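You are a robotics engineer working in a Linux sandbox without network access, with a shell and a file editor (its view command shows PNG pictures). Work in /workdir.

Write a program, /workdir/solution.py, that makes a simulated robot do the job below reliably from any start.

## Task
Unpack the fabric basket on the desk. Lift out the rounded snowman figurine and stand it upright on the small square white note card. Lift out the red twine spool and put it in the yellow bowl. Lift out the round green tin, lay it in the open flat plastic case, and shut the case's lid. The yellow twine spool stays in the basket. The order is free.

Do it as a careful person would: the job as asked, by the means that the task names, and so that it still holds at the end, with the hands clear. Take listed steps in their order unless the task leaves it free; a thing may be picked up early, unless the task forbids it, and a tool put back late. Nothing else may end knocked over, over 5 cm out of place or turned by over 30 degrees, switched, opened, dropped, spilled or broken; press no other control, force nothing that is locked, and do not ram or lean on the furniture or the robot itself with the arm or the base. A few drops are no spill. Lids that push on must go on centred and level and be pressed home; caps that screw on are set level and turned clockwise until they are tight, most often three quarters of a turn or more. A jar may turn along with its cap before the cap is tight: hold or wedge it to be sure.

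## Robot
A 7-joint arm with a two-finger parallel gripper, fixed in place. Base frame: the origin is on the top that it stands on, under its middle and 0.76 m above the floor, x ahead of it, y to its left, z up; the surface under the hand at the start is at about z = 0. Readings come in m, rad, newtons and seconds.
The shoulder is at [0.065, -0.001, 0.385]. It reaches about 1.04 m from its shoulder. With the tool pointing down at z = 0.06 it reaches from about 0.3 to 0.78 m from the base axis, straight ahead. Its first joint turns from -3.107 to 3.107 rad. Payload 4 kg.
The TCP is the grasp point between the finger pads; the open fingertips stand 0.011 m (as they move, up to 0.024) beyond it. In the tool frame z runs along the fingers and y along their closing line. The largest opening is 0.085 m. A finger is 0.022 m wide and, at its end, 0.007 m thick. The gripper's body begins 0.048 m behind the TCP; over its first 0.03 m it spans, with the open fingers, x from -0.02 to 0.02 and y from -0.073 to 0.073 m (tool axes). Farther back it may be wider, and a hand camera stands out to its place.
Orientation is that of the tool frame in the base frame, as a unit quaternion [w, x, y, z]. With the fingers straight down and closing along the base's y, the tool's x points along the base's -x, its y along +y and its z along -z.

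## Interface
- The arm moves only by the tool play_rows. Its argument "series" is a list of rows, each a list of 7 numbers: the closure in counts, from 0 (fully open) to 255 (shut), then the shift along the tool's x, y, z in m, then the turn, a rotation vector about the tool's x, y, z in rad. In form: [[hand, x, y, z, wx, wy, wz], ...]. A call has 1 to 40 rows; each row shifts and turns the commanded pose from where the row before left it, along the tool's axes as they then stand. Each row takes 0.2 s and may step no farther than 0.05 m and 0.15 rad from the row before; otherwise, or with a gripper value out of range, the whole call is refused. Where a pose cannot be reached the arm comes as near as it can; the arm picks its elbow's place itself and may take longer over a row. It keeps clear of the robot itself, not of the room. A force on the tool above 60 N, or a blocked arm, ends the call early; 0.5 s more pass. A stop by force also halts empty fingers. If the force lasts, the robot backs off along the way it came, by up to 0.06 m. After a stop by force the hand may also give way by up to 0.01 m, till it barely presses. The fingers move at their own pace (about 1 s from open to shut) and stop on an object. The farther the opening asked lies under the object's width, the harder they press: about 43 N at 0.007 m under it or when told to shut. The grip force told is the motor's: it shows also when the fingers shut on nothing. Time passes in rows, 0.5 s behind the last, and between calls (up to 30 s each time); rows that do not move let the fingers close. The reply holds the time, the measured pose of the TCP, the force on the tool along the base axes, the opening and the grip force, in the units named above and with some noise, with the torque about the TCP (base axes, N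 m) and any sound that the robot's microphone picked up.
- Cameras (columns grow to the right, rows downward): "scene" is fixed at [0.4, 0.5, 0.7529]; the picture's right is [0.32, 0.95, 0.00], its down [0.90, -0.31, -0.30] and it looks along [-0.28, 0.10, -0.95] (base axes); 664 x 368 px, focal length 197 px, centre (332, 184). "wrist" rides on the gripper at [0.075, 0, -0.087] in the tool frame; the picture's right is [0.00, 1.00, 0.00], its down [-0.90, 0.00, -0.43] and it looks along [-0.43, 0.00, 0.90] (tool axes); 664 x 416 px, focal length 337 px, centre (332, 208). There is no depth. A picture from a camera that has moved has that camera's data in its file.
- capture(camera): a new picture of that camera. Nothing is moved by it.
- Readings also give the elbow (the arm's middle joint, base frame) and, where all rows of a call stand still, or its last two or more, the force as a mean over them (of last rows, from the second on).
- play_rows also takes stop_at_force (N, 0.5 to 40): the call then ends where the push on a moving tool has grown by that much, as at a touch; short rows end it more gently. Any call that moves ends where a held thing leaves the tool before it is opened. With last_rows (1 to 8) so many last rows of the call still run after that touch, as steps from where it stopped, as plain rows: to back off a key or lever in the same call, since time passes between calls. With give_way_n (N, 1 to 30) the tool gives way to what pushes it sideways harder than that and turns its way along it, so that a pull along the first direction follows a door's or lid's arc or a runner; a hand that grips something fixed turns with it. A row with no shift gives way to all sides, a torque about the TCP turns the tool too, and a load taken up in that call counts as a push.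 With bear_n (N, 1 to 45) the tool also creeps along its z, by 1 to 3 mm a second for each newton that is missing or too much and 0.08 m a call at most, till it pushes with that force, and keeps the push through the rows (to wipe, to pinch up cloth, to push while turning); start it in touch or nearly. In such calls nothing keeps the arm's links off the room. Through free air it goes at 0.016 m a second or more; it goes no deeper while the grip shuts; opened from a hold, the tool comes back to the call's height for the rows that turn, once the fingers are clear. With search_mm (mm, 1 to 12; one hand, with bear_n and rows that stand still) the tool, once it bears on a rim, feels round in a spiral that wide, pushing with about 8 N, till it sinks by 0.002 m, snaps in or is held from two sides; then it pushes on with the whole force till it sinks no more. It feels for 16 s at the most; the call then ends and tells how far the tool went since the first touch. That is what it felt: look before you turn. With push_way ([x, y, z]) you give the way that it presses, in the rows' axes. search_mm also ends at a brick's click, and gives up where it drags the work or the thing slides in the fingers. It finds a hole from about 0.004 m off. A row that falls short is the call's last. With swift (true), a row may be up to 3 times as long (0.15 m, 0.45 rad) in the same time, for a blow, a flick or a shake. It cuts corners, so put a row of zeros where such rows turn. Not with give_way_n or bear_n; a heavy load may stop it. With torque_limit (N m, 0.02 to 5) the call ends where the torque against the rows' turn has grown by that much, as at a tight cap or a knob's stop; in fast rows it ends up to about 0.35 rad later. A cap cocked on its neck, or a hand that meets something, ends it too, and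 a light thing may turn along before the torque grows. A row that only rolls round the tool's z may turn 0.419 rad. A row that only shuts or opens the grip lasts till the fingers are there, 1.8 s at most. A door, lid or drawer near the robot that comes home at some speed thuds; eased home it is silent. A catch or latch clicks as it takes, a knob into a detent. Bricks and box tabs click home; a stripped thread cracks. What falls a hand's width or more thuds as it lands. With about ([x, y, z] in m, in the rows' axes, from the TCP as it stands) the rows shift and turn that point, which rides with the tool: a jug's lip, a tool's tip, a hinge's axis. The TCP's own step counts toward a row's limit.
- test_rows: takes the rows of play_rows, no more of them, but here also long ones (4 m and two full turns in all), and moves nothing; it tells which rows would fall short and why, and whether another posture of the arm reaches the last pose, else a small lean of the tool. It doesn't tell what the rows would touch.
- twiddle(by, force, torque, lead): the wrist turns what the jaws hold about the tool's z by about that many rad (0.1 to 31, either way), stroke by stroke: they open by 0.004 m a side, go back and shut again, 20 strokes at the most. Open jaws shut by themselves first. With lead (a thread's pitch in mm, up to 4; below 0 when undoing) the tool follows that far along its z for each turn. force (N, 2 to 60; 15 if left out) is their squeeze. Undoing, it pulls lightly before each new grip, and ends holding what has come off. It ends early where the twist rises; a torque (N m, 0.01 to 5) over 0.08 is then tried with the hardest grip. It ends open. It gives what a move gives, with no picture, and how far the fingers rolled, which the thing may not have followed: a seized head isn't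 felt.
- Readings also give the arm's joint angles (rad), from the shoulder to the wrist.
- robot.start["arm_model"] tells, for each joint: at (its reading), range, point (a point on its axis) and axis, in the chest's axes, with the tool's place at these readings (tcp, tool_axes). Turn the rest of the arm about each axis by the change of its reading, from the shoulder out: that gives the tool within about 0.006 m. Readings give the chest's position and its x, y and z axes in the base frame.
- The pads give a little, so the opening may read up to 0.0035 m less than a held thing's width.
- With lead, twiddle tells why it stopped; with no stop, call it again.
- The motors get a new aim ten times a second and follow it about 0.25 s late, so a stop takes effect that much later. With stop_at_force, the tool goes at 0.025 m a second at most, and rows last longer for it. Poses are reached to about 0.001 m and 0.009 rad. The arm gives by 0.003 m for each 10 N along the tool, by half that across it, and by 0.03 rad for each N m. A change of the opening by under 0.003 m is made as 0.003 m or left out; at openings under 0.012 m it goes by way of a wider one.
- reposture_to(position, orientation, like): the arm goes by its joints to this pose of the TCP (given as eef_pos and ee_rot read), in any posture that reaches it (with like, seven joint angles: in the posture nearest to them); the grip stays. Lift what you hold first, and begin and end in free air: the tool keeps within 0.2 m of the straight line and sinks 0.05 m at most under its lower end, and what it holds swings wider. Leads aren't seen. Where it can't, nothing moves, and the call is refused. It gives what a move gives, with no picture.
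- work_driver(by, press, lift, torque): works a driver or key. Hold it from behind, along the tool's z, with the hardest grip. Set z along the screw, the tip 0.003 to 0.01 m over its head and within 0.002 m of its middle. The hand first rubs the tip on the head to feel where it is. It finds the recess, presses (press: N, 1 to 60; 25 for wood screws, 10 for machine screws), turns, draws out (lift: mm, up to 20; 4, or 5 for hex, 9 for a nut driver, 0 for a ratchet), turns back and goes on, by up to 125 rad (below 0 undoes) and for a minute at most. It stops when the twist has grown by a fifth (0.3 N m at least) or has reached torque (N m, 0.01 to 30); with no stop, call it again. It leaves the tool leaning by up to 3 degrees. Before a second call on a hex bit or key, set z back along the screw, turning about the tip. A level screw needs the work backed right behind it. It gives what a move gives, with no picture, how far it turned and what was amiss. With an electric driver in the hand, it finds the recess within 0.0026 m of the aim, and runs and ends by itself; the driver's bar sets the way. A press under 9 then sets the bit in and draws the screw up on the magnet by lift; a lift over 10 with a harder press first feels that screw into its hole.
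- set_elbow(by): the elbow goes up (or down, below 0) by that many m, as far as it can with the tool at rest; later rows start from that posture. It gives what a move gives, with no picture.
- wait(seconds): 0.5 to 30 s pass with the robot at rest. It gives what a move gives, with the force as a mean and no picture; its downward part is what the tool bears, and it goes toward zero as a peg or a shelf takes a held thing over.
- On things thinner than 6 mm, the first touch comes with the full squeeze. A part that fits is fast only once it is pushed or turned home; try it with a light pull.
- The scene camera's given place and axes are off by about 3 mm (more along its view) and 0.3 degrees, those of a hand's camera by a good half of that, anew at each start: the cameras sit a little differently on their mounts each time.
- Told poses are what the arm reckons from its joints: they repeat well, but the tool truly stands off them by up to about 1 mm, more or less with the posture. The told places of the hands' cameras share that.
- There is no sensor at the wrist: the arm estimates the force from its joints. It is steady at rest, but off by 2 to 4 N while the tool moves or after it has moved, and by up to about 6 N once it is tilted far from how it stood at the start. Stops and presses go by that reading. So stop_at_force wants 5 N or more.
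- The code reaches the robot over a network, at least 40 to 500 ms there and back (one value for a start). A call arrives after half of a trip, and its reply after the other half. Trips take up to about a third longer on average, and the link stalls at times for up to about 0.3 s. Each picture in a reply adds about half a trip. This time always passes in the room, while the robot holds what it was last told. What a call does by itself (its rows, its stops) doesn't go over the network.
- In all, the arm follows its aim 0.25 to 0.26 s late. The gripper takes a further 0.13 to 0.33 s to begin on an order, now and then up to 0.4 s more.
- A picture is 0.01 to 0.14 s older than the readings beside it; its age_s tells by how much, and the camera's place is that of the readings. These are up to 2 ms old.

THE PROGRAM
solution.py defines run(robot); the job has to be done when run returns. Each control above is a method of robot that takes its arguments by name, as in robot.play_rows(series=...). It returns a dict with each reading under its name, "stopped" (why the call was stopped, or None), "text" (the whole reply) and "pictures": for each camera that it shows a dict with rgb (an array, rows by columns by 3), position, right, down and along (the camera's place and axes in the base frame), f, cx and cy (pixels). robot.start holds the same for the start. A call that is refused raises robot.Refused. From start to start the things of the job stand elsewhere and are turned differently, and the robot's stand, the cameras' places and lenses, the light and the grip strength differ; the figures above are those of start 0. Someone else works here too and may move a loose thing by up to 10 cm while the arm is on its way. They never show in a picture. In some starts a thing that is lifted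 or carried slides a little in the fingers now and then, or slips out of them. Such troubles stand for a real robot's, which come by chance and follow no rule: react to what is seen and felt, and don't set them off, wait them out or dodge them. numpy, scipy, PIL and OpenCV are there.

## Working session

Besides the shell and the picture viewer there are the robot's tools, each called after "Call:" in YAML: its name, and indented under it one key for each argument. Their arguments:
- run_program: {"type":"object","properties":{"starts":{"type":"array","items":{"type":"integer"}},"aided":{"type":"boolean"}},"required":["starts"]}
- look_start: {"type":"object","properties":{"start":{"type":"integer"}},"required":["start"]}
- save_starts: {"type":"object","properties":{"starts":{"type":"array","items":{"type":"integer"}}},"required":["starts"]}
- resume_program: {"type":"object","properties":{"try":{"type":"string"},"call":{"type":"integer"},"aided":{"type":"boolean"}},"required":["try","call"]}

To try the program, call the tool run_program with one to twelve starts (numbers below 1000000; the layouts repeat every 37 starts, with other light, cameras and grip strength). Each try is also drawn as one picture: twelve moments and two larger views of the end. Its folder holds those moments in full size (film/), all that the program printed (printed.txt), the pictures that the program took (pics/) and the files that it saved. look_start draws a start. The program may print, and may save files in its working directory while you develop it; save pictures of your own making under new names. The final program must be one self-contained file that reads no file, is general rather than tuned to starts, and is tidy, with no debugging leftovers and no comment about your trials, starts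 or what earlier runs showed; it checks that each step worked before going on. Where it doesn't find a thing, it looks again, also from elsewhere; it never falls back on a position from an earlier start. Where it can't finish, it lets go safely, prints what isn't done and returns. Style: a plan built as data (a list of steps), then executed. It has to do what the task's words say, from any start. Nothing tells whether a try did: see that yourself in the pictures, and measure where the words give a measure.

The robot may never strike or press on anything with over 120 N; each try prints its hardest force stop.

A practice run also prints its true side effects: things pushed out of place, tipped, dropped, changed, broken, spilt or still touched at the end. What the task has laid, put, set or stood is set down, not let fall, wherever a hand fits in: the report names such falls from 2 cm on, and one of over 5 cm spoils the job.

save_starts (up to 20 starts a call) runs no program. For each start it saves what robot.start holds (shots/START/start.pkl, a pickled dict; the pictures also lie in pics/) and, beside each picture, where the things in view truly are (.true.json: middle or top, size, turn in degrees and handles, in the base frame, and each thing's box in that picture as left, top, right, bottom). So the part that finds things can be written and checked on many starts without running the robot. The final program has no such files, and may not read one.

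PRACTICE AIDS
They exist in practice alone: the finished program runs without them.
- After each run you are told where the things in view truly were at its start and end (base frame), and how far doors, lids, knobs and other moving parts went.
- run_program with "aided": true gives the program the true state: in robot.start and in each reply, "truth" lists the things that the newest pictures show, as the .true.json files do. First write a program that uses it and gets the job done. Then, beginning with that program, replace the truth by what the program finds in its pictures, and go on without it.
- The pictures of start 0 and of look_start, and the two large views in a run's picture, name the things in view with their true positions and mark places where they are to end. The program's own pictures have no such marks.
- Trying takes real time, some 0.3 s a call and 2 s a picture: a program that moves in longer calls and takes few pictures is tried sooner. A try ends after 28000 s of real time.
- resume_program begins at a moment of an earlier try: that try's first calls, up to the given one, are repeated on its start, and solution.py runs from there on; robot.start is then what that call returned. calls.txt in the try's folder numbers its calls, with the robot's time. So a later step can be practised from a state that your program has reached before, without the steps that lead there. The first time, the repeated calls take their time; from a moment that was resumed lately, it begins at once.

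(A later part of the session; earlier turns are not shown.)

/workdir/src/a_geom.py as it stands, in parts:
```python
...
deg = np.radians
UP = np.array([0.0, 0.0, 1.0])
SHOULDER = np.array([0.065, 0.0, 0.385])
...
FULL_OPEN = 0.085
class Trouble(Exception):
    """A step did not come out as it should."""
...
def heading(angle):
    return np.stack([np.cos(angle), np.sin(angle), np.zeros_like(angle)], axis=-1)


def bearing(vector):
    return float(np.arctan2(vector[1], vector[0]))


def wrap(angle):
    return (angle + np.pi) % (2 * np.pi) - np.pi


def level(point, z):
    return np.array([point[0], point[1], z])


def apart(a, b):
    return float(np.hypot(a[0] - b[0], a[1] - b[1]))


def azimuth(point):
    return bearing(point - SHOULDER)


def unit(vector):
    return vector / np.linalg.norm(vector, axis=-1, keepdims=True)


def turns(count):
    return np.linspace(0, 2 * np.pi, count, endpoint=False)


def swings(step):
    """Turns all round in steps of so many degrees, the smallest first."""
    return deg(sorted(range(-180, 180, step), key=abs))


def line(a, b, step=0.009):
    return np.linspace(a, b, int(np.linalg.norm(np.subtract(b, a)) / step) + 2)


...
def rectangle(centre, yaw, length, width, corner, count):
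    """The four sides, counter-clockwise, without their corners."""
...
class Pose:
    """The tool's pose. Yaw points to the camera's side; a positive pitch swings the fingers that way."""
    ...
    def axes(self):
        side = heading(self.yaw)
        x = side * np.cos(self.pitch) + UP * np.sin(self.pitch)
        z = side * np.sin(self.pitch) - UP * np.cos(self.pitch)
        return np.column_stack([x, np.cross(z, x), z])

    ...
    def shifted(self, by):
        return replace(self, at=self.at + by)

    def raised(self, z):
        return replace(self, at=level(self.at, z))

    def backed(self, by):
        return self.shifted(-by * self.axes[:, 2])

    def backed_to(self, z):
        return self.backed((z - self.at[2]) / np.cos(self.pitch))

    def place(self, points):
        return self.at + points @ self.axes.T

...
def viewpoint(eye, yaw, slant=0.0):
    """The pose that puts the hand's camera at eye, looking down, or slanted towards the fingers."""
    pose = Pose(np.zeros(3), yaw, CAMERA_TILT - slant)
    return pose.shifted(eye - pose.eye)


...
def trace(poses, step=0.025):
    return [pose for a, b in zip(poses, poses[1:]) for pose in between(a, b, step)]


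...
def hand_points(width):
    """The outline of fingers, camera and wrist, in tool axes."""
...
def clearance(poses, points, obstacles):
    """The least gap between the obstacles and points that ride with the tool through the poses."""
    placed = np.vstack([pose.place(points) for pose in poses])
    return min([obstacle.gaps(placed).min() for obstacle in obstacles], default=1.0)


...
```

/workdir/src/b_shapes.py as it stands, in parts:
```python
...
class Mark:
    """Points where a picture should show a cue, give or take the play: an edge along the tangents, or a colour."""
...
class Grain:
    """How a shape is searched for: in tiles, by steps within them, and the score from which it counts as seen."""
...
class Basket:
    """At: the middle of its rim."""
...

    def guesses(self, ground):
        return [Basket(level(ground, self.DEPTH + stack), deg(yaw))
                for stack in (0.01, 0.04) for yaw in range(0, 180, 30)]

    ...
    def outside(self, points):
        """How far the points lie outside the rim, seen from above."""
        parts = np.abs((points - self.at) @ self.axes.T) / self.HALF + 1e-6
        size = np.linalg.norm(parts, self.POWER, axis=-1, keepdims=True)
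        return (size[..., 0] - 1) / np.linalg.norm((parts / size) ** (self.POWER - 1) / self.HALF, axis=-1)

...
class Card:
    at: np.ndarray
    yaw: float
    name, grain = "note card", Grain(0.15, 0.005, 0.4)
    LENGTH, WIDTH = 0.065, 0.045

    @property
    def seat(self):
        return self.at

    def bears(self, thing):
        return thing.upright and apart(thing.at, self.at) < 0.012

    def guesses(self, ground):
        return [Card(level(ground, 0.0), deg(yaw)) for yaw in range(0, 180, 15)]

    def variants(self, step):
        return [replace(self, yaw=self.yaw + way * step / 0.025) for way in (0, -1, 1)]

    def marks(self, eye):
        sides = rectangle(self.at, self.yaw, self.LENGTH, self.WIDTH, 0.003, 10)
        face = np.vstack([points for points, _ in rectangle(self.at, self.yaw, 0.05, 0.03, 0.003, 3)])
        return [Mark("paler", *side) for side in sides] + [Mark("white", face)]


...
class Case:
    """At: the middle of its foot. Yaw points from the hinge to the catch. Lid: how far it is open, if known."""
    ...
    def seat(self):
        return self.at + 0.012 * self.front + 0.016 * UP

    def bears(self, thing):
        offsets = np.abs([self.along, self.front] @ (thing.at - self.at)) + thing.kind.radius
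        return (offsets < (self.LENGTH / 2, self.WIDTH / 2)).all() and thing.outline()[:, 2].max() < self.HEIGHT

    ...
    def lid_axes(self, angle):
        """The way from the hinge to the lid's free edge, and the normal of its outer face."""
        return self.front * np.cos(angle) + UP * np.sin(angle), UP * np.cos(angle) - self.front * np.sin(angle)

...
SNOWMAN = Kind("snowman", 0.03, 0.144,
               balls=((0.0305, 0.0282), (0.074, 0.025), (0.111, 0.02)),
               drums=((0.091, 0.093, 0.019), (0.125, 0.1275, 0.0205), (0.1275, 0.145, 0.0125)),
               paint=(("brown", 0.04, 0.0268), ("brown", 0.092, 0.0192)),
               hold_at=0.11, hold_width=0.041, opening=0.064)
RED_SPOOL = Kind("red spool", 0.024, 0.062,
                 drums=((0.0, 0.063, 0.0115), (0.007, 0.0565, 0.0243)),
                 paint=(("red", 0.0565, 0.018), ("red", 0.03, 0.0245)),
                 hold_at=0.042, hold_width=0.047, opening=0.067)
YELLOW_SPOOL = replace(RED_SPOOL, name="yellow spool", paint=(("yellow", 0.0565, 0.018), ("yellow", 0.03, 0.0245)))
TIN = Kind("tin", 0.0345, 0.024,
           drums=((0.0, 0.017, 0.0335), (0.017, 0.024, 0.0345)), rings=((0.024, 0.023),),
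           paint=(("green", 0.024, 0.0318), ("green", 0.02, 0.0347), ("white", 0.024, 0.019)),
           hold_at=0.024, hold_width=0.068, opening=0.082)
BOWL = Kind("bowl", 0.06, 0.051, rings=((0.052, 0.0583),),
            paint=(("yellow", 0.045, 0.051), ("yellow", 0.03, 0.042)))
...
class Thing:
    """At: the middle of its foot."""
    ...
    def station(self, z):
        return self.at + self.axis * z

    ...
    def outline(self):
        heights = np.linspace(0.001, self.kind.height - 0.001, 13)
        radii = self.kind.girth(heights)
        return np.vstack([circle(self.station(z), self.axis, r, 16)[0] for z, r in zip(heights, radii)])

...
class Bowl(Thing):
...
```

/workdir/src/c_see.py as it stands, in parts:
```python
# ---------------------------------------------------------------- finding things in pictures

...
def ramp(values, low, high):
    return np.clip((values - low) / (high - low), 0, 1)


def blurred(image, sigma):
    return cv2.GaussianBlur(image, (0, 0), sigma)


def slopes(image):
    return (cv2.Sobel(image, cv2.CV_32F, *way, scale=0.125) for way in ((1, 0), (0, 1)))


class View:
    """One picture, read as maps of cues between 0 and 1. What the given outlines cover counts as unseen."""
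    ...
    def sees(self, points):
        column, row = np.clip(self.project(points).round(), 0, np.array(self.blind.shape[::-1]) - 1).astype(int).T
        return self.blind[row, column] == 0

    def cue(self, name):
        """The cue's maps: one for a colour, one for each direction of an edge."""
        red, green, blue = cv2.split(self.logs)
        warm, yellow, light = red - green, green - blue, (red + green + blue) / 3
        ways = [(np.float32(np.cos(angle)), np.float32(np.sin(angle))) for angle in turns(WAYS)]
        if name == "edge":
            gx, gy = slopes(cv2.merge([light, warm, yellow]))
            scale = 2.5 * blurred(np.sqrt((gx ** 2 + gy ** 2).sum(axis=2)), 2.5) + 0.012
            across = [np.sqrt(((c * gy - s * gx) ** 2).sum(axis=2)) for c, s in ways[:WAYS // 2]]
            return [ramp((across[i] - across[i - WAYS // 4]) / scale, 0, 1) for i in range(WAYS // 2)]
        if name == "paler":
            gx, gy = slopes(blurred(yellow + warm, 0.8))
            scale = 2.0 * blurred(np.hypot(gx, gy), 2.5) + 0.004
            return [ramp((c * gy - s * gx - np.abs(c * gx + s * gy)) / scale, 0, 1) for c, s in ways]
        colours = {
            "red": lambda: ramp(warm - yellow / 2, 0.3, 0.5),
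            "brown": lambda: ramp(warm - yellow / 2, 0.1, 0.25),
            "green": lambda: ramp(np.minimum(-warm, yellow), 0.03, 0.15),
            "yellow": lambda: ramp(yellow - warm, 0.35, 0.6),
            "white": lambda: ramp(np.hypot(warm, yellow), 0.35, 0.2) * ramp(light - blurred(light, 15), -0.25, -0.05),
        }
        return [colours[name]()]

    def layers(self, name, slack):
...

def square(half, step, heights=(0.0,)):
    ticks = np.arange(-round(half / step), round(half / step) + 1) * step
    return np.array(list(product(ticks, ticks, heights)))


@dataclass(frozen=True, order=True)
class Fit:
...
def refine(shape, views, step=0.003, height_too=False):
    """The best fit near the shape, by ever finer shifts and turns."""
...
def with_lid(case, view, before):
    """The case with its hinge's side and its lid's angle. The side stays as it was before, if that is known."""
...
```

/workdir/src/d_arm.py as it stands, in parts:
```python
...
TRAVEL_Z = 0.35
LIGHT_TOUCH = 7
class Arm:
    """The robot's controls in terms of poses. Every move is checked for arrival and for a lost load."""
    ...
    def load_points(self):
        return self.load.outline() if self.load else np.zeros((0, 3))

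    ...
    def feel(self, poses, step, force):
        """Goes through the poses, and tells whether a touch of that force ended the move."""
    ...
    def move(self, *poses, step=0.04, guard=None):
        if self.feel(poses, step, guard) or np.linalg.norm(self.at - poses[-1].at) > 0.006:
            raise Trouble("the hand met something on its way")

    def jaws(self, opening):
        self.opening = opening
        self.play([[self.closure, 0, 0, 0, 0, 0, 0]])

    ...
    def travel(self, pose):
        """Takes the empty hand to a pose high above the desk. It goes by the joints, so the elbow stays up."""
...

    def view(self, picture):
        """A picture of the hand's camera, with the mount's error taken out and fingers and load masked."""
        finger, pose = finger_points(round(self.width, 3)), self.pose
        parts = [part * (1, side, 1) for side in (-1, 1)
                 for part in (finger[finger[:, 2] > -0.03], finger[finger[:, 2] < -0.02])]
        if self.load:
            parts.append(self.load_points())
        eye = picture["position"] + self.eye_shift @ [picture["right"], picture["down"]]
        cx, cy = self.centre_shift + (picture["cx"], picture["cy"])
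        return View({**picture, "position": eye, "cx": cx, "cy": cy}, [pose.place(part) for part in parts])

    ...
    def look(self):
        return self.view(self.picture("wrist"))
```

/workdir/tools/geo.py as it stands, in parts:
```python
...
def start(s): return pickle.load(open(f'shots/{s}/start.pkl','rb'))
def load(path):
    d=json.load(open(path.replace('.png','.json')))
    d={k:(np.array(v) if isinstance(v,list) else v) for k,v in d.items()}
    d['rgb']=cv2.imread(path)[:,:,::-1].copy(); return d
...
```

View /workdir/view/s.jpg

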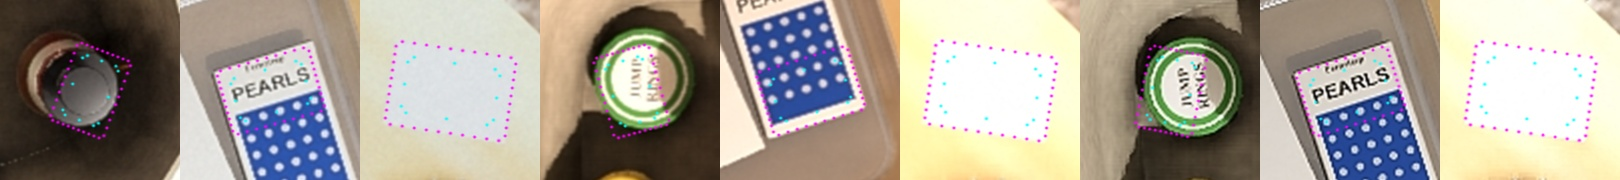

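```bash
cd /workdir && python3 - <<'E'
s=open('src/b_shapes.py').read()
s=s.replace('''        face = np.vstack([points for points, _ in rectangle(self.at, self.yaw, 0.05, 0.03, 0.003, 3)])
        return [Mark("paler", *side) for side in sides] + [Mark("white", face)]
''','''        face = self.at + square(1, 0.5)[:, :2] * (0.022, 0.012) @ heading(self.yaw + np.array([0, np.pi / 2]))
        return [Mark("paler", *side) for side in sides] + [Mark("blank", face, weight=1.5)]
''')
s=s.replace("Grain(0.15, 0.005, 0.4)","Grain(0.15, 0.005, 0.45)")
s=s.replace("drums=((0.091, 0.093, 0.019),","drums=((0.0, 0.004, 0.02), (0.091, 0.093, 0.019),")
s=s.replace('''    def guesses(self, ground):
        return [replace(self, at=ground, axis=UP)]
''','''    def into(self, pose):
        """The same thing, told in the tool's axes."""
        return replace(self, at=(self.at - pose.at) @ pose.axes, axis=self.axis @ pose.axes)

    def out_of(self, pose):
        return replace(self, at=pose.place(self.at), axis=pose.axes @ self.axis)

    def guesses(self, ground):
        return [replace(self, at=ground, axis=UP)]
''')
open('src/b_shapes.py','w').write(s)
s=open('src/c_see.py').read()
i=s.index('def square('); j=s.index('@dataclass(frozen=True, order=True)')
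sq=s[i:j]; s=s[:i]+s[j:]
s=s.replace('''        return [colours[name]()]
''','''        if name == "blank":
            return [colours["white"]() * ramp(blurred(np.hypot(*slopes(light)), 2.0), 0.025, 0.01)]
        return [colours[name]()]
''')
open('src/c_see.py','w').write(s)
s=open('src/a_geom.py').read()
s=s.replace('def line(a, b',sq+'def line(a, b')
open('src/a_geom.py','w').write(s)
s=open('src/d_arm.py').read()
s=s.replace("def view(self, picture):","def view(self, picture, mask_load=True):").replace("        if self.load:\n            parts","        if self.load and mask_load:\n            parts")
open('src/d_arm.py','w').write(s)
E
cat > src/e_job.py <<'E'
# ---------------------------------------------------------------- keeping track of the desk

EYE_Z = 0.47
WORK_AREA = (np.array([0.4, 0.0, 0.0]), 0.5)

BASKET, CARD, CASE, YELLOW_BOWL = Basket(UP, 0.0), Card(UP, 0.0), Case(UP, 0.0), Bowl(BOWL, UP)
PACKED = [Thing(kind, UP) for kind in (TIN, RED_SPOOL, YELLOW_SPOOL, SNOWMAN)]


class Desk:
    """Finds things with the cameras, and remembers where each was last seen in this run."""

    def __init__(self, arm):
        self.arm = arm
        self.seen = {}
        pictures = arm.robot.start["pictures"]
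        self.overview = [View(pictures["scene"]), arm.view(pictures["wrist"])]

    @property
    def basket(self):
        return self.seen[BASKET.name]

    def note(self, shape):
        self.seen[shape.name] = shape
        return shape

    def obstacles(self, *but):
        return [shape for name, shape in self.seen.items() if name not in (CARD.name, *but)]

    def ground(self, point):
        """The point of the basket's floor, of the bowl, of the case or of the desk that lies under this one."""
        basket, bowl, case = (self.seen.get(shape.name) for shape in (BASKET, YELLOW_BOWL, CASE))
        if basket and basket.outside(point) < 0.02:
            return level(point, basket.floor)
        if bowl and apart(point, bowl.at) < BOWL.radius:
            return level(point, bowl.seat[2])
        if case and (np.abs([case.along, case.front] @ (point - case.at)) < (case.LENGTH / 2, case.WIDTH / 2)).all():
            return level(point, case.seat[2])
        return level(point, 0.0)

    def search(self, shape, view, centre, radius):
        return search(shape, [view], centre, radius, self.ground)

    def look_down(self, spot, height=EYE_Z, yaw=None):
        """A view from above the spot, with the wrist on the basket's side. None if the arm does not reach there."""
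        if yaw is None:
            basket = self.seen.get(BASKET.name)
            outward = basket and apart(spot, basket.at) > 0.1
            yaw = bearing(spot - basket.at) if outward else azimuth(spot) + np.pi / 2
        poses = [viewpoint(level(spot, height), yaw + turn) for turn in swings(20) if abs(turn) < deg(110)]
        pose = next((pose for pose in poses if pose.in_reach), None)
        if pose is None:
            return None
        self.arm.travel(pose)
        return self.arm.look()

    def leads(self, shape):
        """Spots to look from: where it was last seen, where the overview hints at, and then all round."""
        if shape.name in self.seen:
            yield self.seen[shape.name].at
        centre, radius = WORK_AREA if shape.name == BASKET.name else (self.basket.at, 0.4)
        hint = search(shape, self.overview, centre, radius, self.ground)
        if shape.name == BASKET.name:
            yield hint.shape.at
            yield from (SHOULDER + 0.42 * heading(turn) for turn in deg([0, 30, -30, 60, -60]))
            return
        yield self.within_sight(hint)
        for turn in swings(45):
            yield centre + 0.22 * heading(bearing(hint.shape.at - centre) + turn)

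    def within_sight(self, fit):
        """The spot over a fit, drawn towards the basket where the fit is too doubtful to send the hand far out."""
        offset = level(fit.shape.at - self.basket.at, 0.0)
        return self.basket.at + offset * min(1.0, (0.38 if fit.sure else 0.24) / np.linalg.norm(offset))

    def locate(self, shape):
        """Looks for the shape from one spot after another, and from above it once it shows."""
        for spot in self.leads(shape):
            for _ in range(3):
                view = self.look_down(spot)
                if view is None:
                    break
                fit = self.search(shape, view, spot, 0.3)
                closer = fit.shape.at if shape.name == BASKET.name else self.within_sight(fit)
                if fit.sure and apart(closer, spot) < 0.05:
                    if isinstance(shape, Case):
                        return self.note(with_lid(fit.shape, view, self.seen.get(CASE.name)))
                    return self.note(fit.shape)
                if fit.score < 0.8 * shape.grain.sure or apart(closer, spot) < 0.05:
                    break
                spot = closer
        raise Trouble(f"the {shape.name} was not found")

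    def contents(self, view, names):
        """The named things that the view shows in the basket."""
        fits = [self.search(thing, view, self.basket.at, 0.085) for thing in PACKED if thing.name in names]
        return [fit.shape for fit in fits if fit.sure and self.basket.outside(fit.shape.at) < 0]

    def survey_basket(self):
        """Finds the basket and its things. Opposite views tell the camera's error, a view from aside the heights."""
        self.seen.clear()
        middle = self.locate(BASKET).at
        yaw, out = azimuth(middle) + np.pi / 2, heading(azimuth(middle))
        pictures = []
        for spot, turn in ((middle + 0.09 * out, 0.0), (middle, 0.0), (middle, np.pi)):
            self.arm.travel(viewpoint(level(spot, EYE_Z), yaw + turn))
            pictures.append((self.arm.picture("wrist"), self.arm.state))
        views = [self.arm.view(picture, state=state) for picture, state in pictures]
        things = self.contents(views[1], [thing.name for thing in PACKED])
        if len(things) < 2:
            raise Trouble("the basket's things were not seen")
        things = [refine(thing, views[:2], height_too=True).shape for thing in things]
        error = np.median([refine(thing, views[1:2]).shape.at - refine(thing, views[2:]).shape.at
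                           for thing in things], axis=0) / 2
        self.arm.correct_camera(error @ views[1].axes[:, :2], views[1].focal / (EYE_Z - things[0].at[2]))
        views = [self.arm.view(picture, state=state) for picture, state in pictures]
        floor = np.median([refine(thing, views, height_too=True).shape.at[2] for thing in things])
        self.note(refine(replace(self.basket, at=level(middle, floor + Basket.DEPTH)), views).shape)
        for thing in things:
            self.note(refine(replace(thing, at=level(thing.at, floor)), views).shape)
        self.overview = [View(self.arm.picture("scene")), *self.overview, *views[1:]]

    def confirm(self, shape, view, radius=0.11):
        """Where the view shows the shape now, or None. A faint match counts only where it was seen before."""
        old = self.seen[shape.name]
        here = refine(replace(old, lid=None) if isinstance(old, Case) else old, [view])
        if not here.sure:
            elsewhere = self.search(shape, view, old.at, radius)
            if elsewhere.sure:
                here = elsewhere
            elif here.score < 0.75 * shape.grain.sure or apart(here.shape.at, old.at) > 0.005:
                return None
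        new = here.shape
        if isinstance(old, Case):
            new = Case(new.at, old.yaw + wrap(2 * (new.yaw - old.yaw)) / 2, old.lid)
        if isinstance(old, Basket):
            new = replace(new, at=level(new.at, old.at[2]))
        return self.note(new)

    def find_thing(self, kind):
        """Takes a fresh look at the thing. In the basket, that goes for the basket and its other things too."""
        packed = [thing.name for thing in PACKED
                  if thing.name not in self.seen or self.basket.outside(self.seen[thing.name].at) < 0]
        if kind.name in packed:
            for yaw in azimuth(self.basket.at) + deg([-90, 90]):
                view = self.look_down(self.basket.at, yaw=yaw)
                if view and self.confirm(BASKET, view):
                    found = {thing.name: self.note(thing) for thing in self.contents(view, packed)}
                    if kind.name in found:
                        return found[kind.name]
        return self.locate(Thing(kind, UP))


# ---------------------------------------------------------------- planning grips and ways

def plan_grasp(thing, obstacles):
    """The grasp of an upright thing that keeps hand and thing farthest from everything, on the way in and out."""
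    hand, options = hand_points(thing.kind.opening), []
    for yaw, pitch in product(deg(range(-180, 180, 3)), deg(range(-16, 13, 4))):
        grasp = Pose(thing.station(thing.kind.hold_at), yaw, pitch)
        if grasp.in_reach and grasp.backed_to(TRAVEL_Z).in_reach:
            way = [grasp.backed(by) for by in np.arange(0.0, 0.2, 0.02)]
            room = min(0.011, clearance(way, hand, obstacles))
            options.append((room - 0.004 * abs(pitch) - 0.001 * abs(grasp.roll), room, way))
    for _, room, way in sorted(options, key=lambda option: -option[0]):
        if room > 0 and clearance(way[1:], thing.into(way[0]).outline(), obstacles) > 0.003:
            return way[0]
    raise Trouble(f"there is no room to take hold of the {thing.name}")


def plan_way(start, goal, points, obstacles):
    """A way to the goal that keeps the points clear: up as little as needed, across, and down."""
    for z in np.arange(max(start.at[2], goal.at[2]), 0.42, 0.02):
        way = [start.raised(z), goal.raised(z)]
        if all(pose.in_reach for pose in way) and clearance(trace(way), points, obstacles) > 0.022:
            return [*way, goal]
    return None


def plan_overlook(start, view, place, points, desk):
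    """The way to a pose on the basket's side of the place, from which the camera sees it past the load."""
    marks = np.vstack([mark.points for mark in replace(place, **({"lid": None} if place is CASE else {})).marks(view.eye)])
    marks = np.vstack([marks + shift for shift in square(0.02, 0.02)[::2]])
    farthest, options = apart(place.at, desk.basket.at) + 0.03, []
    for turn, shift, z in product(swings(20), square(0.15, 0.03), {start.at[2], max(start.at[2], 0.335)}):
        pose = Pose(level(place.at, z) + shift, start.yaw + turn, start.pitch)
        if pose.in_reach and max(apart(pose.at, desk.basket.at), apart(pose.eye, desk.basket.at)) < farthest:
            shown = view.sees(start.place((marks - pose.at) @ pose.axes)).mean()
            cost = 0.04 * abs(pose.roll - start.roll) + 0.5 * apart(pose.eye, place.at) + 0.3 * z
            options.append((cost - shown, pose))
    for _, pose in sorted(options, key=lambda option: option[0])[:60]:
        way = plan_way(start, pose, points, desk.obstacles())
        if way:
            return way
    raise Trouble(f"there is no way to the {place.name}")


def plan_setting(start, load, seat, desk, but):
    """The way to the pose above the seat, and the pose that stands the load on it with most room for the hand."""
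    hand, options = hand_points(load.kind.opening), []
    for turn in swings(10):
        pose = Pose(np.zeros(3), start.yaw + turn, start.pitch)
        pose = pose.shifted(seat - pose.place(load.at))
        if pose.in_reach and pose.raised(start.at[2]).in_reach:
            shaft = [pose.raised(z) for z in np.arange(pose.at[2], TRAVEL_Z, 0.025)]
            room = min(0.03, clearance(shaft, hand, desk.obstacles(but)))
            options.append((0.003 * abs(pose.roll - start.roll) - room, room, pose))
    for _, room, pose in sorted(options, key=lambda option: option[0]):
        way = room > 0.004 and plan_way(start, pose.raised(start.at[2]), np.vstack([hand, load.outline()]), desk.obstacles())
        if way:
            return way, pose
    raise Trouble(f"there is no room to set the {load.name} down")


def lid_pose(case, basket, angle, gap=0.0, reach=0.2):
    """The shut fingers' tips at the lid's outer face, the camera on the basket's side."""
    side = 1 if case.front @ (basket.at - case.at) > 0 else -1
    lean = deg(np.interp(angle, deg([0, 45, 80]), [-10, 0, 12]))
    pose = Pose(np.zeros(3), bearing(side * case.front), -side * lean)
    out, normal = case.lid_axes(angle)
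    tips = case.hinge + reach * out + normal * (case.LID_HALF + gap + 0.011 * abs(pose.axes[:, 0] @ normal))
    return pose.shifted(tips - 0.024 * pose.axes[:, 2])


# ---------------------------------------------------------------- the job

class Job:
    def __init__(self, robot):
        self.arm = Arm(robot)
        self.desk = Desk(self.arm)
        self.grasp = None
        self.way_out = None
        self.doubted = set()

    def survey(self):
        self.desk.survey_basket()

    def find(self, place):
        self.desk.locate(place)
        self.doubted.discard(place.name)

    def transfer(self, kind, place):
        if place.name in self.doubted or place.name not in self.desk.seen:
            self.find(place)
        thing = self.desk.find_thing(kind)
        if not self.desk.seen[place.name].bears(thing):
            self.pick(thing)
            self.put(place)
            self.check(kind, place)

    def pick(self, thing):
        arm, desk, kind = self.arm, self.desk, thing.kind
        clear_z = desk.basket.at[2] + 0.045
        arm.jaws(kind.opening)
        for _ in range(3):
            grasp = plan_grasp(thing, desk.obstacles(kind.name))
            arm.travel(grasp.backed_to(TRAVEL_Z))
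            self.way_out = grasp.backed_to(max(clear_z, grasp.at[2] + 0.09))
            arm.move(self.way_out)
            planned, thing = thing, desk.confirm(thing, arm.look())
            if thing is None:
                raise Trouble(f"the {kind.name} is not where it was seen")
            if apart(thing.at, planned.at) < 0.004:
                break
        else:
            raise Trouble(f"the {kind.name} was not seen in the same place twice")
        grasp = grasp.shifted(level(thing.at - planned.at, 0.0) / 2)
        arm.move(grasp.backed(0.05), guard=LIGHT_TOUCH)
        thing = desk.confirm(thing, arm.look(), 0.05)
        if thing is None or apart(thing.at, grasp.at) > 0.006:
            raise Trouble(f"the {kind.name} has moved")
        arm.move(grasp, guard=LIGHT_TOUCH)
        arm.jaws(0.0)
        if abs(arm.width - kind.hold_width) > 0.007:
            raise Trouble(f"the fingers did not close on the {kind.name}")
        self.grasp = grasp
        arm.load = replace(thing, at=level(grasp.at, thing.at[2])).into(grasp)
        arm.move(grasp.shifted(0.01 * UP), grasp.backed_to(clear_z - 0.008 + kind.hold_at), step=0.025)
        self.way_out = None
        del desk.seen[kind.name]

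    def sight(self, place):
        """Carries the load to where the camera sees the place, and tells where the place is now."""
        arm, desk = self.arm, self.desk
        view, old = arm.look(), desk.seen[place.name]
        points = np.vstack([hand_points(arm.load.kind.opening), arm.load_points()])
        for shift in [np.zeros(3), *(0.07 * heading(turns(4)))]:
            arm.move(*plan_overlook(arm.pose, view, replace(old, at=old.at + shift), points, desk), step=0.03)
            view = arm.look()
            if desk.confirm(place, view):
                return desk.seen[place.name]
        self.doubted.add(place.name)
        raise Trouble(f"the {place.name} is not where it was seen")

    def put(self, place):
        arm, desk = self.arm, self.desk
        for _ in range(3):
            target = self.sight(place)
            way, pose = plan_setting(arm.pose, arm.load, target.seat, desk, BOWL.name if place is YELLOW_BOWL else None)
            arm.move(*way, step=0.03)
            self.way_out = way[-1]
            arm.move(pose.shifted(0.07 * UP), step=0.03)
            picture = arm.picture("wrist")
            again = desk.search(place, arm.view(picture), target.at, 0.11)
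            if not again.sure or apart(again.shape.at, target.at) < 0.01:
                self.touch_down(pose.shifted(-self.slide(picture)))
                return
            desk.confirm(place, arm.view(picture))
            self.back_out()
        raise Trouble(f"the {place.name} was not seen in the same place twice")

    def slide(self, picture):
        """How far the load has slid in the fingers, as the picture shows."""
        arm = self.arm
        held = arm.load.out_of(arm.pose)
        fit = refine(held, [arm.view(picture, mask_load=False)], height_too=True)
        slide = fit.shape.at - held.at
        if not fit.sure or np.linalg.norm(slide) < 0.004:
            return np.zeros(3)
        arm.load = fit.shape.into(arm.pose)
        return slide

    def touch_down(self, pose):
        """Lowers the load until it stands, lets go, and rises."""
        arm = self.arm
        if arm.feel([pose.shifted(0.015 * UP)], 0.01, LIGHT_TOUCH) and arm.at[2] > pose.at[2] + 0.02:
            raise Trouble(f"the {arm.load.name} met something above its place")
        if not arm.feel([pose.shifted(-0.022 * UP)], 0.003, 6):
            raise Trouble(f"the {arm.load.name} found nothing to stand on")
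        thing, arm.load = arm.load.out_of(arm.pose), None
        self.desk.note(replace(thing, at=self.desk.ground(thing.at), axis=UP))
        arm.jaws(thing.kind.opening)
        self.back_out()

    def back_out(self):
        if self.way_out is not None:
            self.arm.move(self.way_out, step=0.025)
            self.way_out = None

    def check(self, kind, place):
        """Looks from aside whether the thing rests on its place."""
        desk = self.desk
        self.arm.jaws(FULL_OPEN)
        at = desk.seen[kind.name].at
        aside = 0.13 if place is CARD else 0.0
        view = desk.look_down(at + aside * unit(level(desk.basket.at - at, 0.0)), yaw=bearing(at - desk.basket.at))
        thing = view and desk.confirm(Thing(kind, UP), view)
        if thing:
            desk.confirm(place, view)
        if not thing or not desk.seen[place.name].bears(thing):
            self.doubted.add(place.name)
            raise Trouble(f"the {kind.name} does not rest on its place")

    def shut_lid(self):
        arm, desk = self.arm, self.desk
        arm.jaws(FULL_OPEN)
        case = desk.locate(CASE)
        arm.jaws(0.0)
        clicks, first = arm.clicks, lid_pose(case, desk.basket, case.lid, 0.018)
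        arm.travel(first.raised(TRAVEL_Z).shifted(0.1 * heading(first.yaw)))
        self.way_out = first.backed_to(TRAVEL_Z)
        arm.move(self.way_out)
        arm.move(first, guard=LIGHT_TOUCH)
        arc = [lid_pose(case, desk.basket, angle) for angle in np.linspace(case.lid, deg(4.5), 16)]
        self.way_out = arc[-1].raised(TRAVEL_Z)
        arm.move(*arc, step=0.01, guard=15)
        for force in (12, 20, 30, 40):
            arm.feel([lid_pose(case, desk.basket, 0.0, -0.006 - 0.0004 * force, 0.19)], 0.002, force)
            latched = arm.clicks > clicks
            arm.move(lid_pose(case, desk.basket, deg(5), 0.0, 0.19))
            if latched:
                break
        self.back_out()
        if not latched:
            raise Trouble("the lid's catch did not click")
        desk.note(replace(case, lid=0.0))

    def recover(self):
        """After trouble: gets the hand clear, and puts a load back where it was taken from."""
        arm = self.arm
        if arm.load is None and self.way_out is not None:
            arm.jaws(max(arm.width, 0.0))
        self.back_out()


@dataclass(frozen=True)
class Step:
    what: str
    action: object
    arguments: tuple = ()
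    needs: tuple = ()


SURVEY = Step("find the basket and its things", Job.survey)
STOW_TIN = Step("lay the tin in the case", Job.transfer, (TIN, CASE), (SURVEY,))
PLAN = [
    SURVEY,
    Step("find the case", Job.find, (CASE,), (SURVEY,)),
    Step("find the bowl", Job.find, (YELLOW_BOWL,), (SURVEY,)),
    Step("stand the snowman on the note card", Job.transfer, (SNOWMAN, CARD), (SURVEY,)),
    Step("put the red spool in the bowl", Job.transfer, (RED_SPOOL, YELLOW_BOWL), (SURVEY,)),
    STOW_TIN,
    Step("shut the case's lid", Job.shut_lid, (), (STOW_TIN,)),
]
E
python3 tools/ev.py '010_start4*' '(v1 wrist|case1|bowl wrist|card wrist|held3 snow|placed1 snow)' 'note card' .3
```

```text
v1           45/3 X36 X30 X33 47/2 X31
case1        X37 X45 X38 X39 X39 X35
bowl         60/0 44/2 X35 55/2 46/1 41/16
card         68/0 69/3 65/2 68/2 71/1 73/2
held3 snowma X36 X35 X36 X32 X34 X36
placed1 snow X31 X34 X28 X32 X32 X29
1.6s each
```

```bash
cd /workdir && wc -l src/* && cat src/a_geom.py
```

```text
  205 src/a_geom.py
  284 src/b_shapes.py
  145 src/c_see.py
  112 src/d_arm.py
  404 src/e_job.py
 1150 total
"""Unpack the fabric basket: snowman onto the card, red spool into the bowl, tin into the case, lid shut."""
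from dataclasses import dataclass, field, replace
from functools import lru_cache
from itertools import product

import cv2
import numpy as np
from scipy.spatial.transform import Rotation

deg = np.radians
UP = np.array([0.0, 0.0, 1.0])
SHOULDER = np.array([0.065, 0.0, 0.385])
WRIST_BACK = 0.31
WRIST_RANGE = (0.25, 0.72)
ROLL_RANGE = 2.9
CAMERA_AT = np.array([0.075, 0.0, -0.087])
CAMERA_TILT = np.arctan2(0.43, 0.903)
FULL_OPEN = 0.085


class Trouble(Exception):
    """A step did not come out as it should."""


# ---------------------------------------------------------------- geometry

def heading(angle):
    return np.stack([np.cos(angle), np.sin(angle), np.zeros_like(angle)], axis=-1)


def bearing(vector):
    return float(np.arctan2(vector[1], vector[0]))


def wrap(angle):
    return (angle + np.pi) % (2 * np.pi) - np.pi


def level(point, z):
    return np.array([point[0], point[1], z])


def apart(a, b):
    return float(np.hypot(a[0] - b[0], a[1] - b[1]))


def azimuth(point):
    return bearing(point - SHOULDER)


def unit(vector):
    return vector / np.linalg.norm(vector, axis=-1, keepdims=True)


def turns(count):
    return np.linspace(0, 2 * np.pi, count, endpoint=False)


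def swings(step):
    """Turns all round in steps of so many degrees, the smallest first."""
    return deg(sorted(range(-180, 180, step), key=abs))


def square(half, step, heights=(0.0,)):
    ticks = np.arange(-round(half / step), round(half / step) + 1) * step
    return np.array(list(product(ticks, ticks, heights)))


def line(a, b, step=0.009):
    return np.linspace(a, b, int(np.linalg.norm(np.subtract(b, a)) / step) + 2)


def circle(centre, axis, radius, count=24):
    """Points of a circle about the axis, and the tangents there."""
    first = unit(np.cross(axis, np.eye(3)[np.argmin(np.abs(axis))]))
    spokes = heading(turns(count))[:, :2] @ [first, np.cross(axis, first)]
    return centre + radius * spokes, np.cross(axis, spokes)


def stroke(a, b, count):
    """Points of a straight edge, and the tangents there."""
    return np.linspace(a, b, count), np.tile(unit(b - a), (count, 1))


def rectangle(centre, yaw, length, width, corner, count):
    """The four sides, counter-clockwise, without their corners."""
    sides = []
    for quarter in range(4):
        out, half = (length / 2, width / 2 - corner) if quarter % 2 == 0 else (width / 2, length / 2 - corner)
        middle, way = centre + out * heading(yaw + quarter * np.pi / 2), heading(yaw + (quarter + 1) * np.pi / 2)
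        sides.append(stroke(middle - half * way, middle + half * way, count))
    return sides


@dataclass(frozen=True)
class Pose:
    """The tool's pose. Yaw points to the camera's side; a positive pitch swings the fingers that way."""
    at: np.ndarray
    yaw: float
    pitch: float = 0.0

    @property
    def axes(self):
        side = heading(self.yaw)
        x = side * np.cos(self.pitch) + UP * np.sin(self.pitch)
        z = side * np.sin(self.pitch) - UP * np.cos(self.pitch)
        return np.column_stack([x, np.cross(z, x), z])

    @property
    def roll(self):
        return wrap(self.yaw - azimuth(self.at))

    @property
    def eye(self):
        return self.place(CAMERA_AT)

    @property
    def wrist(self):
        return self.at - WRIST_BACK * self.axes[:, 2]

    @property
    def in_reach(self):
        stretch = np.linalg.norm(self.wrist - SHOULDER)
        return (WRIST_RANGE[0] < stretch < WRIST_RANGE[1] and apart(self.wrist, SHOULDER) > 0.2
                and abs(self.roll) < ROLL_RANGE)

    def shifted(self, by):
        return replace(self, at=self.at + by)

    def raised(self, z):
        return replace(self, at=level(self.at, z))

    def backed(self, by):
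        return self.shifted(-by * self.axes[:, 2])

    def backed_to(self, z):
        return self.backed((z - self.at[2]) / np.cos(self.pitch))

    def place(self, points):
        return self.at + points @ self.axes.T

    def towards(self, other, part):
        turn = other.roll - self.roll + wrap(azimuth(other.at) - azimuth(self.at))
        return Pose(self.at + part * (other.at - self.at), self.yaw + part * turn,
                    self.pitch + part * (other.pitch - self.pitch))


def between(a, b, step, turn=0.13):
    swing = abs(a.towards(b, 1.0).yaw - a.yaw) + abs(b.pitch - a.pitch)
    count = max(1, int(np.ceil(max(np.linalg.norm(b.at - a.at) / step, swing / turn))))
    return [a.towards(b, (i + 1) / count) for i in range(count)]


def viewpoint(eye, yaw, slant=0.0):
    """The pose that puts the hand's camera at eye, looking down, or slanted towards the fingers."""
    pose = Pose(np.zeros(3), yaw, CAMERA_TILT - slant)
    return pose.shifted(eye - pose.eye)


def overlook(target, yaw, pitch, z):
    """The pose at this height from which the target shows high in the picture, clear of what the hand holds."""
    pose = Pose(level(target, z), yaw, pitch)
    offset = heading(yaw) * np.tan(CAMERA_TILT - deg(18) - pitch) * (pose.eye[2] - target[2])
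    return pose.shifted(level(target + offset - pose.eye, 0))


def trace(poses, step=0.025):
    return [pose for a, b in zip(poses, poses[1:]) for pose in between(a, b, step)]


@lru_cache(maxsize=None)
def finger_points(width):
    """The outline of the finger on the tool's +y side at this opening, in tool axes."""
    sine = 0.641 - (FULL_OPEN - width) / 0.114
    tip, half = 0.011 + 0.057 * (np.sqrt(1 - sine ** 2) - 0.7675), width / 2
    outline = [(0.011, half, tip - 0.038), (0.011, half, tip), (0.011, half + 0.008, tip),
               (0.011, half + 0.014, tip - 0.036), (0.0135, half + 0.028, tip - 0.045),
               (0.0135, half + 0.031, tip - 0.051), (0.0135, 0.0625 + 0.07 * width, -0.063 - 0.29 * width),
               (0.02, 0.04, -0.1)]
    edges = [*zip(outline, outline[1:]), ((0.02, half + 0.015, tip - 0.045), (0.02, 0.012, -0.05))]
    side = np.vstack([line(a, b) for a, b in edges])
    return np.vstack([side, side * (-1, 1, 1)])


@lru_cache(maxsize=None)
def hand_points(width):
    """The outline of fingers, camera and wrist, in tool axes."""
    camera = [(0.04, 0.015, -0.115), (0.062, 0.016, -0.09), (0.088, 0.016, -0.078), (0.1, 0.016, -0.104)]
    housing = [((0.085, 0.047, -0.142), end)
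               for end in ((0.03, 0.047, -0.142), (0.085, 0.0, -0.142), (0.085, 0.047, -0.178))]
    side = np.vstack([finger_points(width)] + [line(a, b) for a, b in [*zip(camera, camera[1:]), *housing]])
    wrist = [heading(turns(16)) * (0.04 if back < 0.16 else 0.048) - UP * back for back in np.arange(0.1, 0.36, 0.02)]
    return np.vstack([side, side * (1, -1, 1), *wrist])


def clearance(poses, points, obstacles):
    """The least gap between the obstacles and points that ride with the tool through the poses."""
    placed = np.vstack([pose.place(points) for pose in poses])
    return min([obstacle.gaps(placed).min() for obstacle in obstacles], default=1.0)


def corner_gap(beside, above):
    return np.where(beside > 0, np.hypot(beside, np.maximum(above, 0)), np.maximum(beside, above))
```

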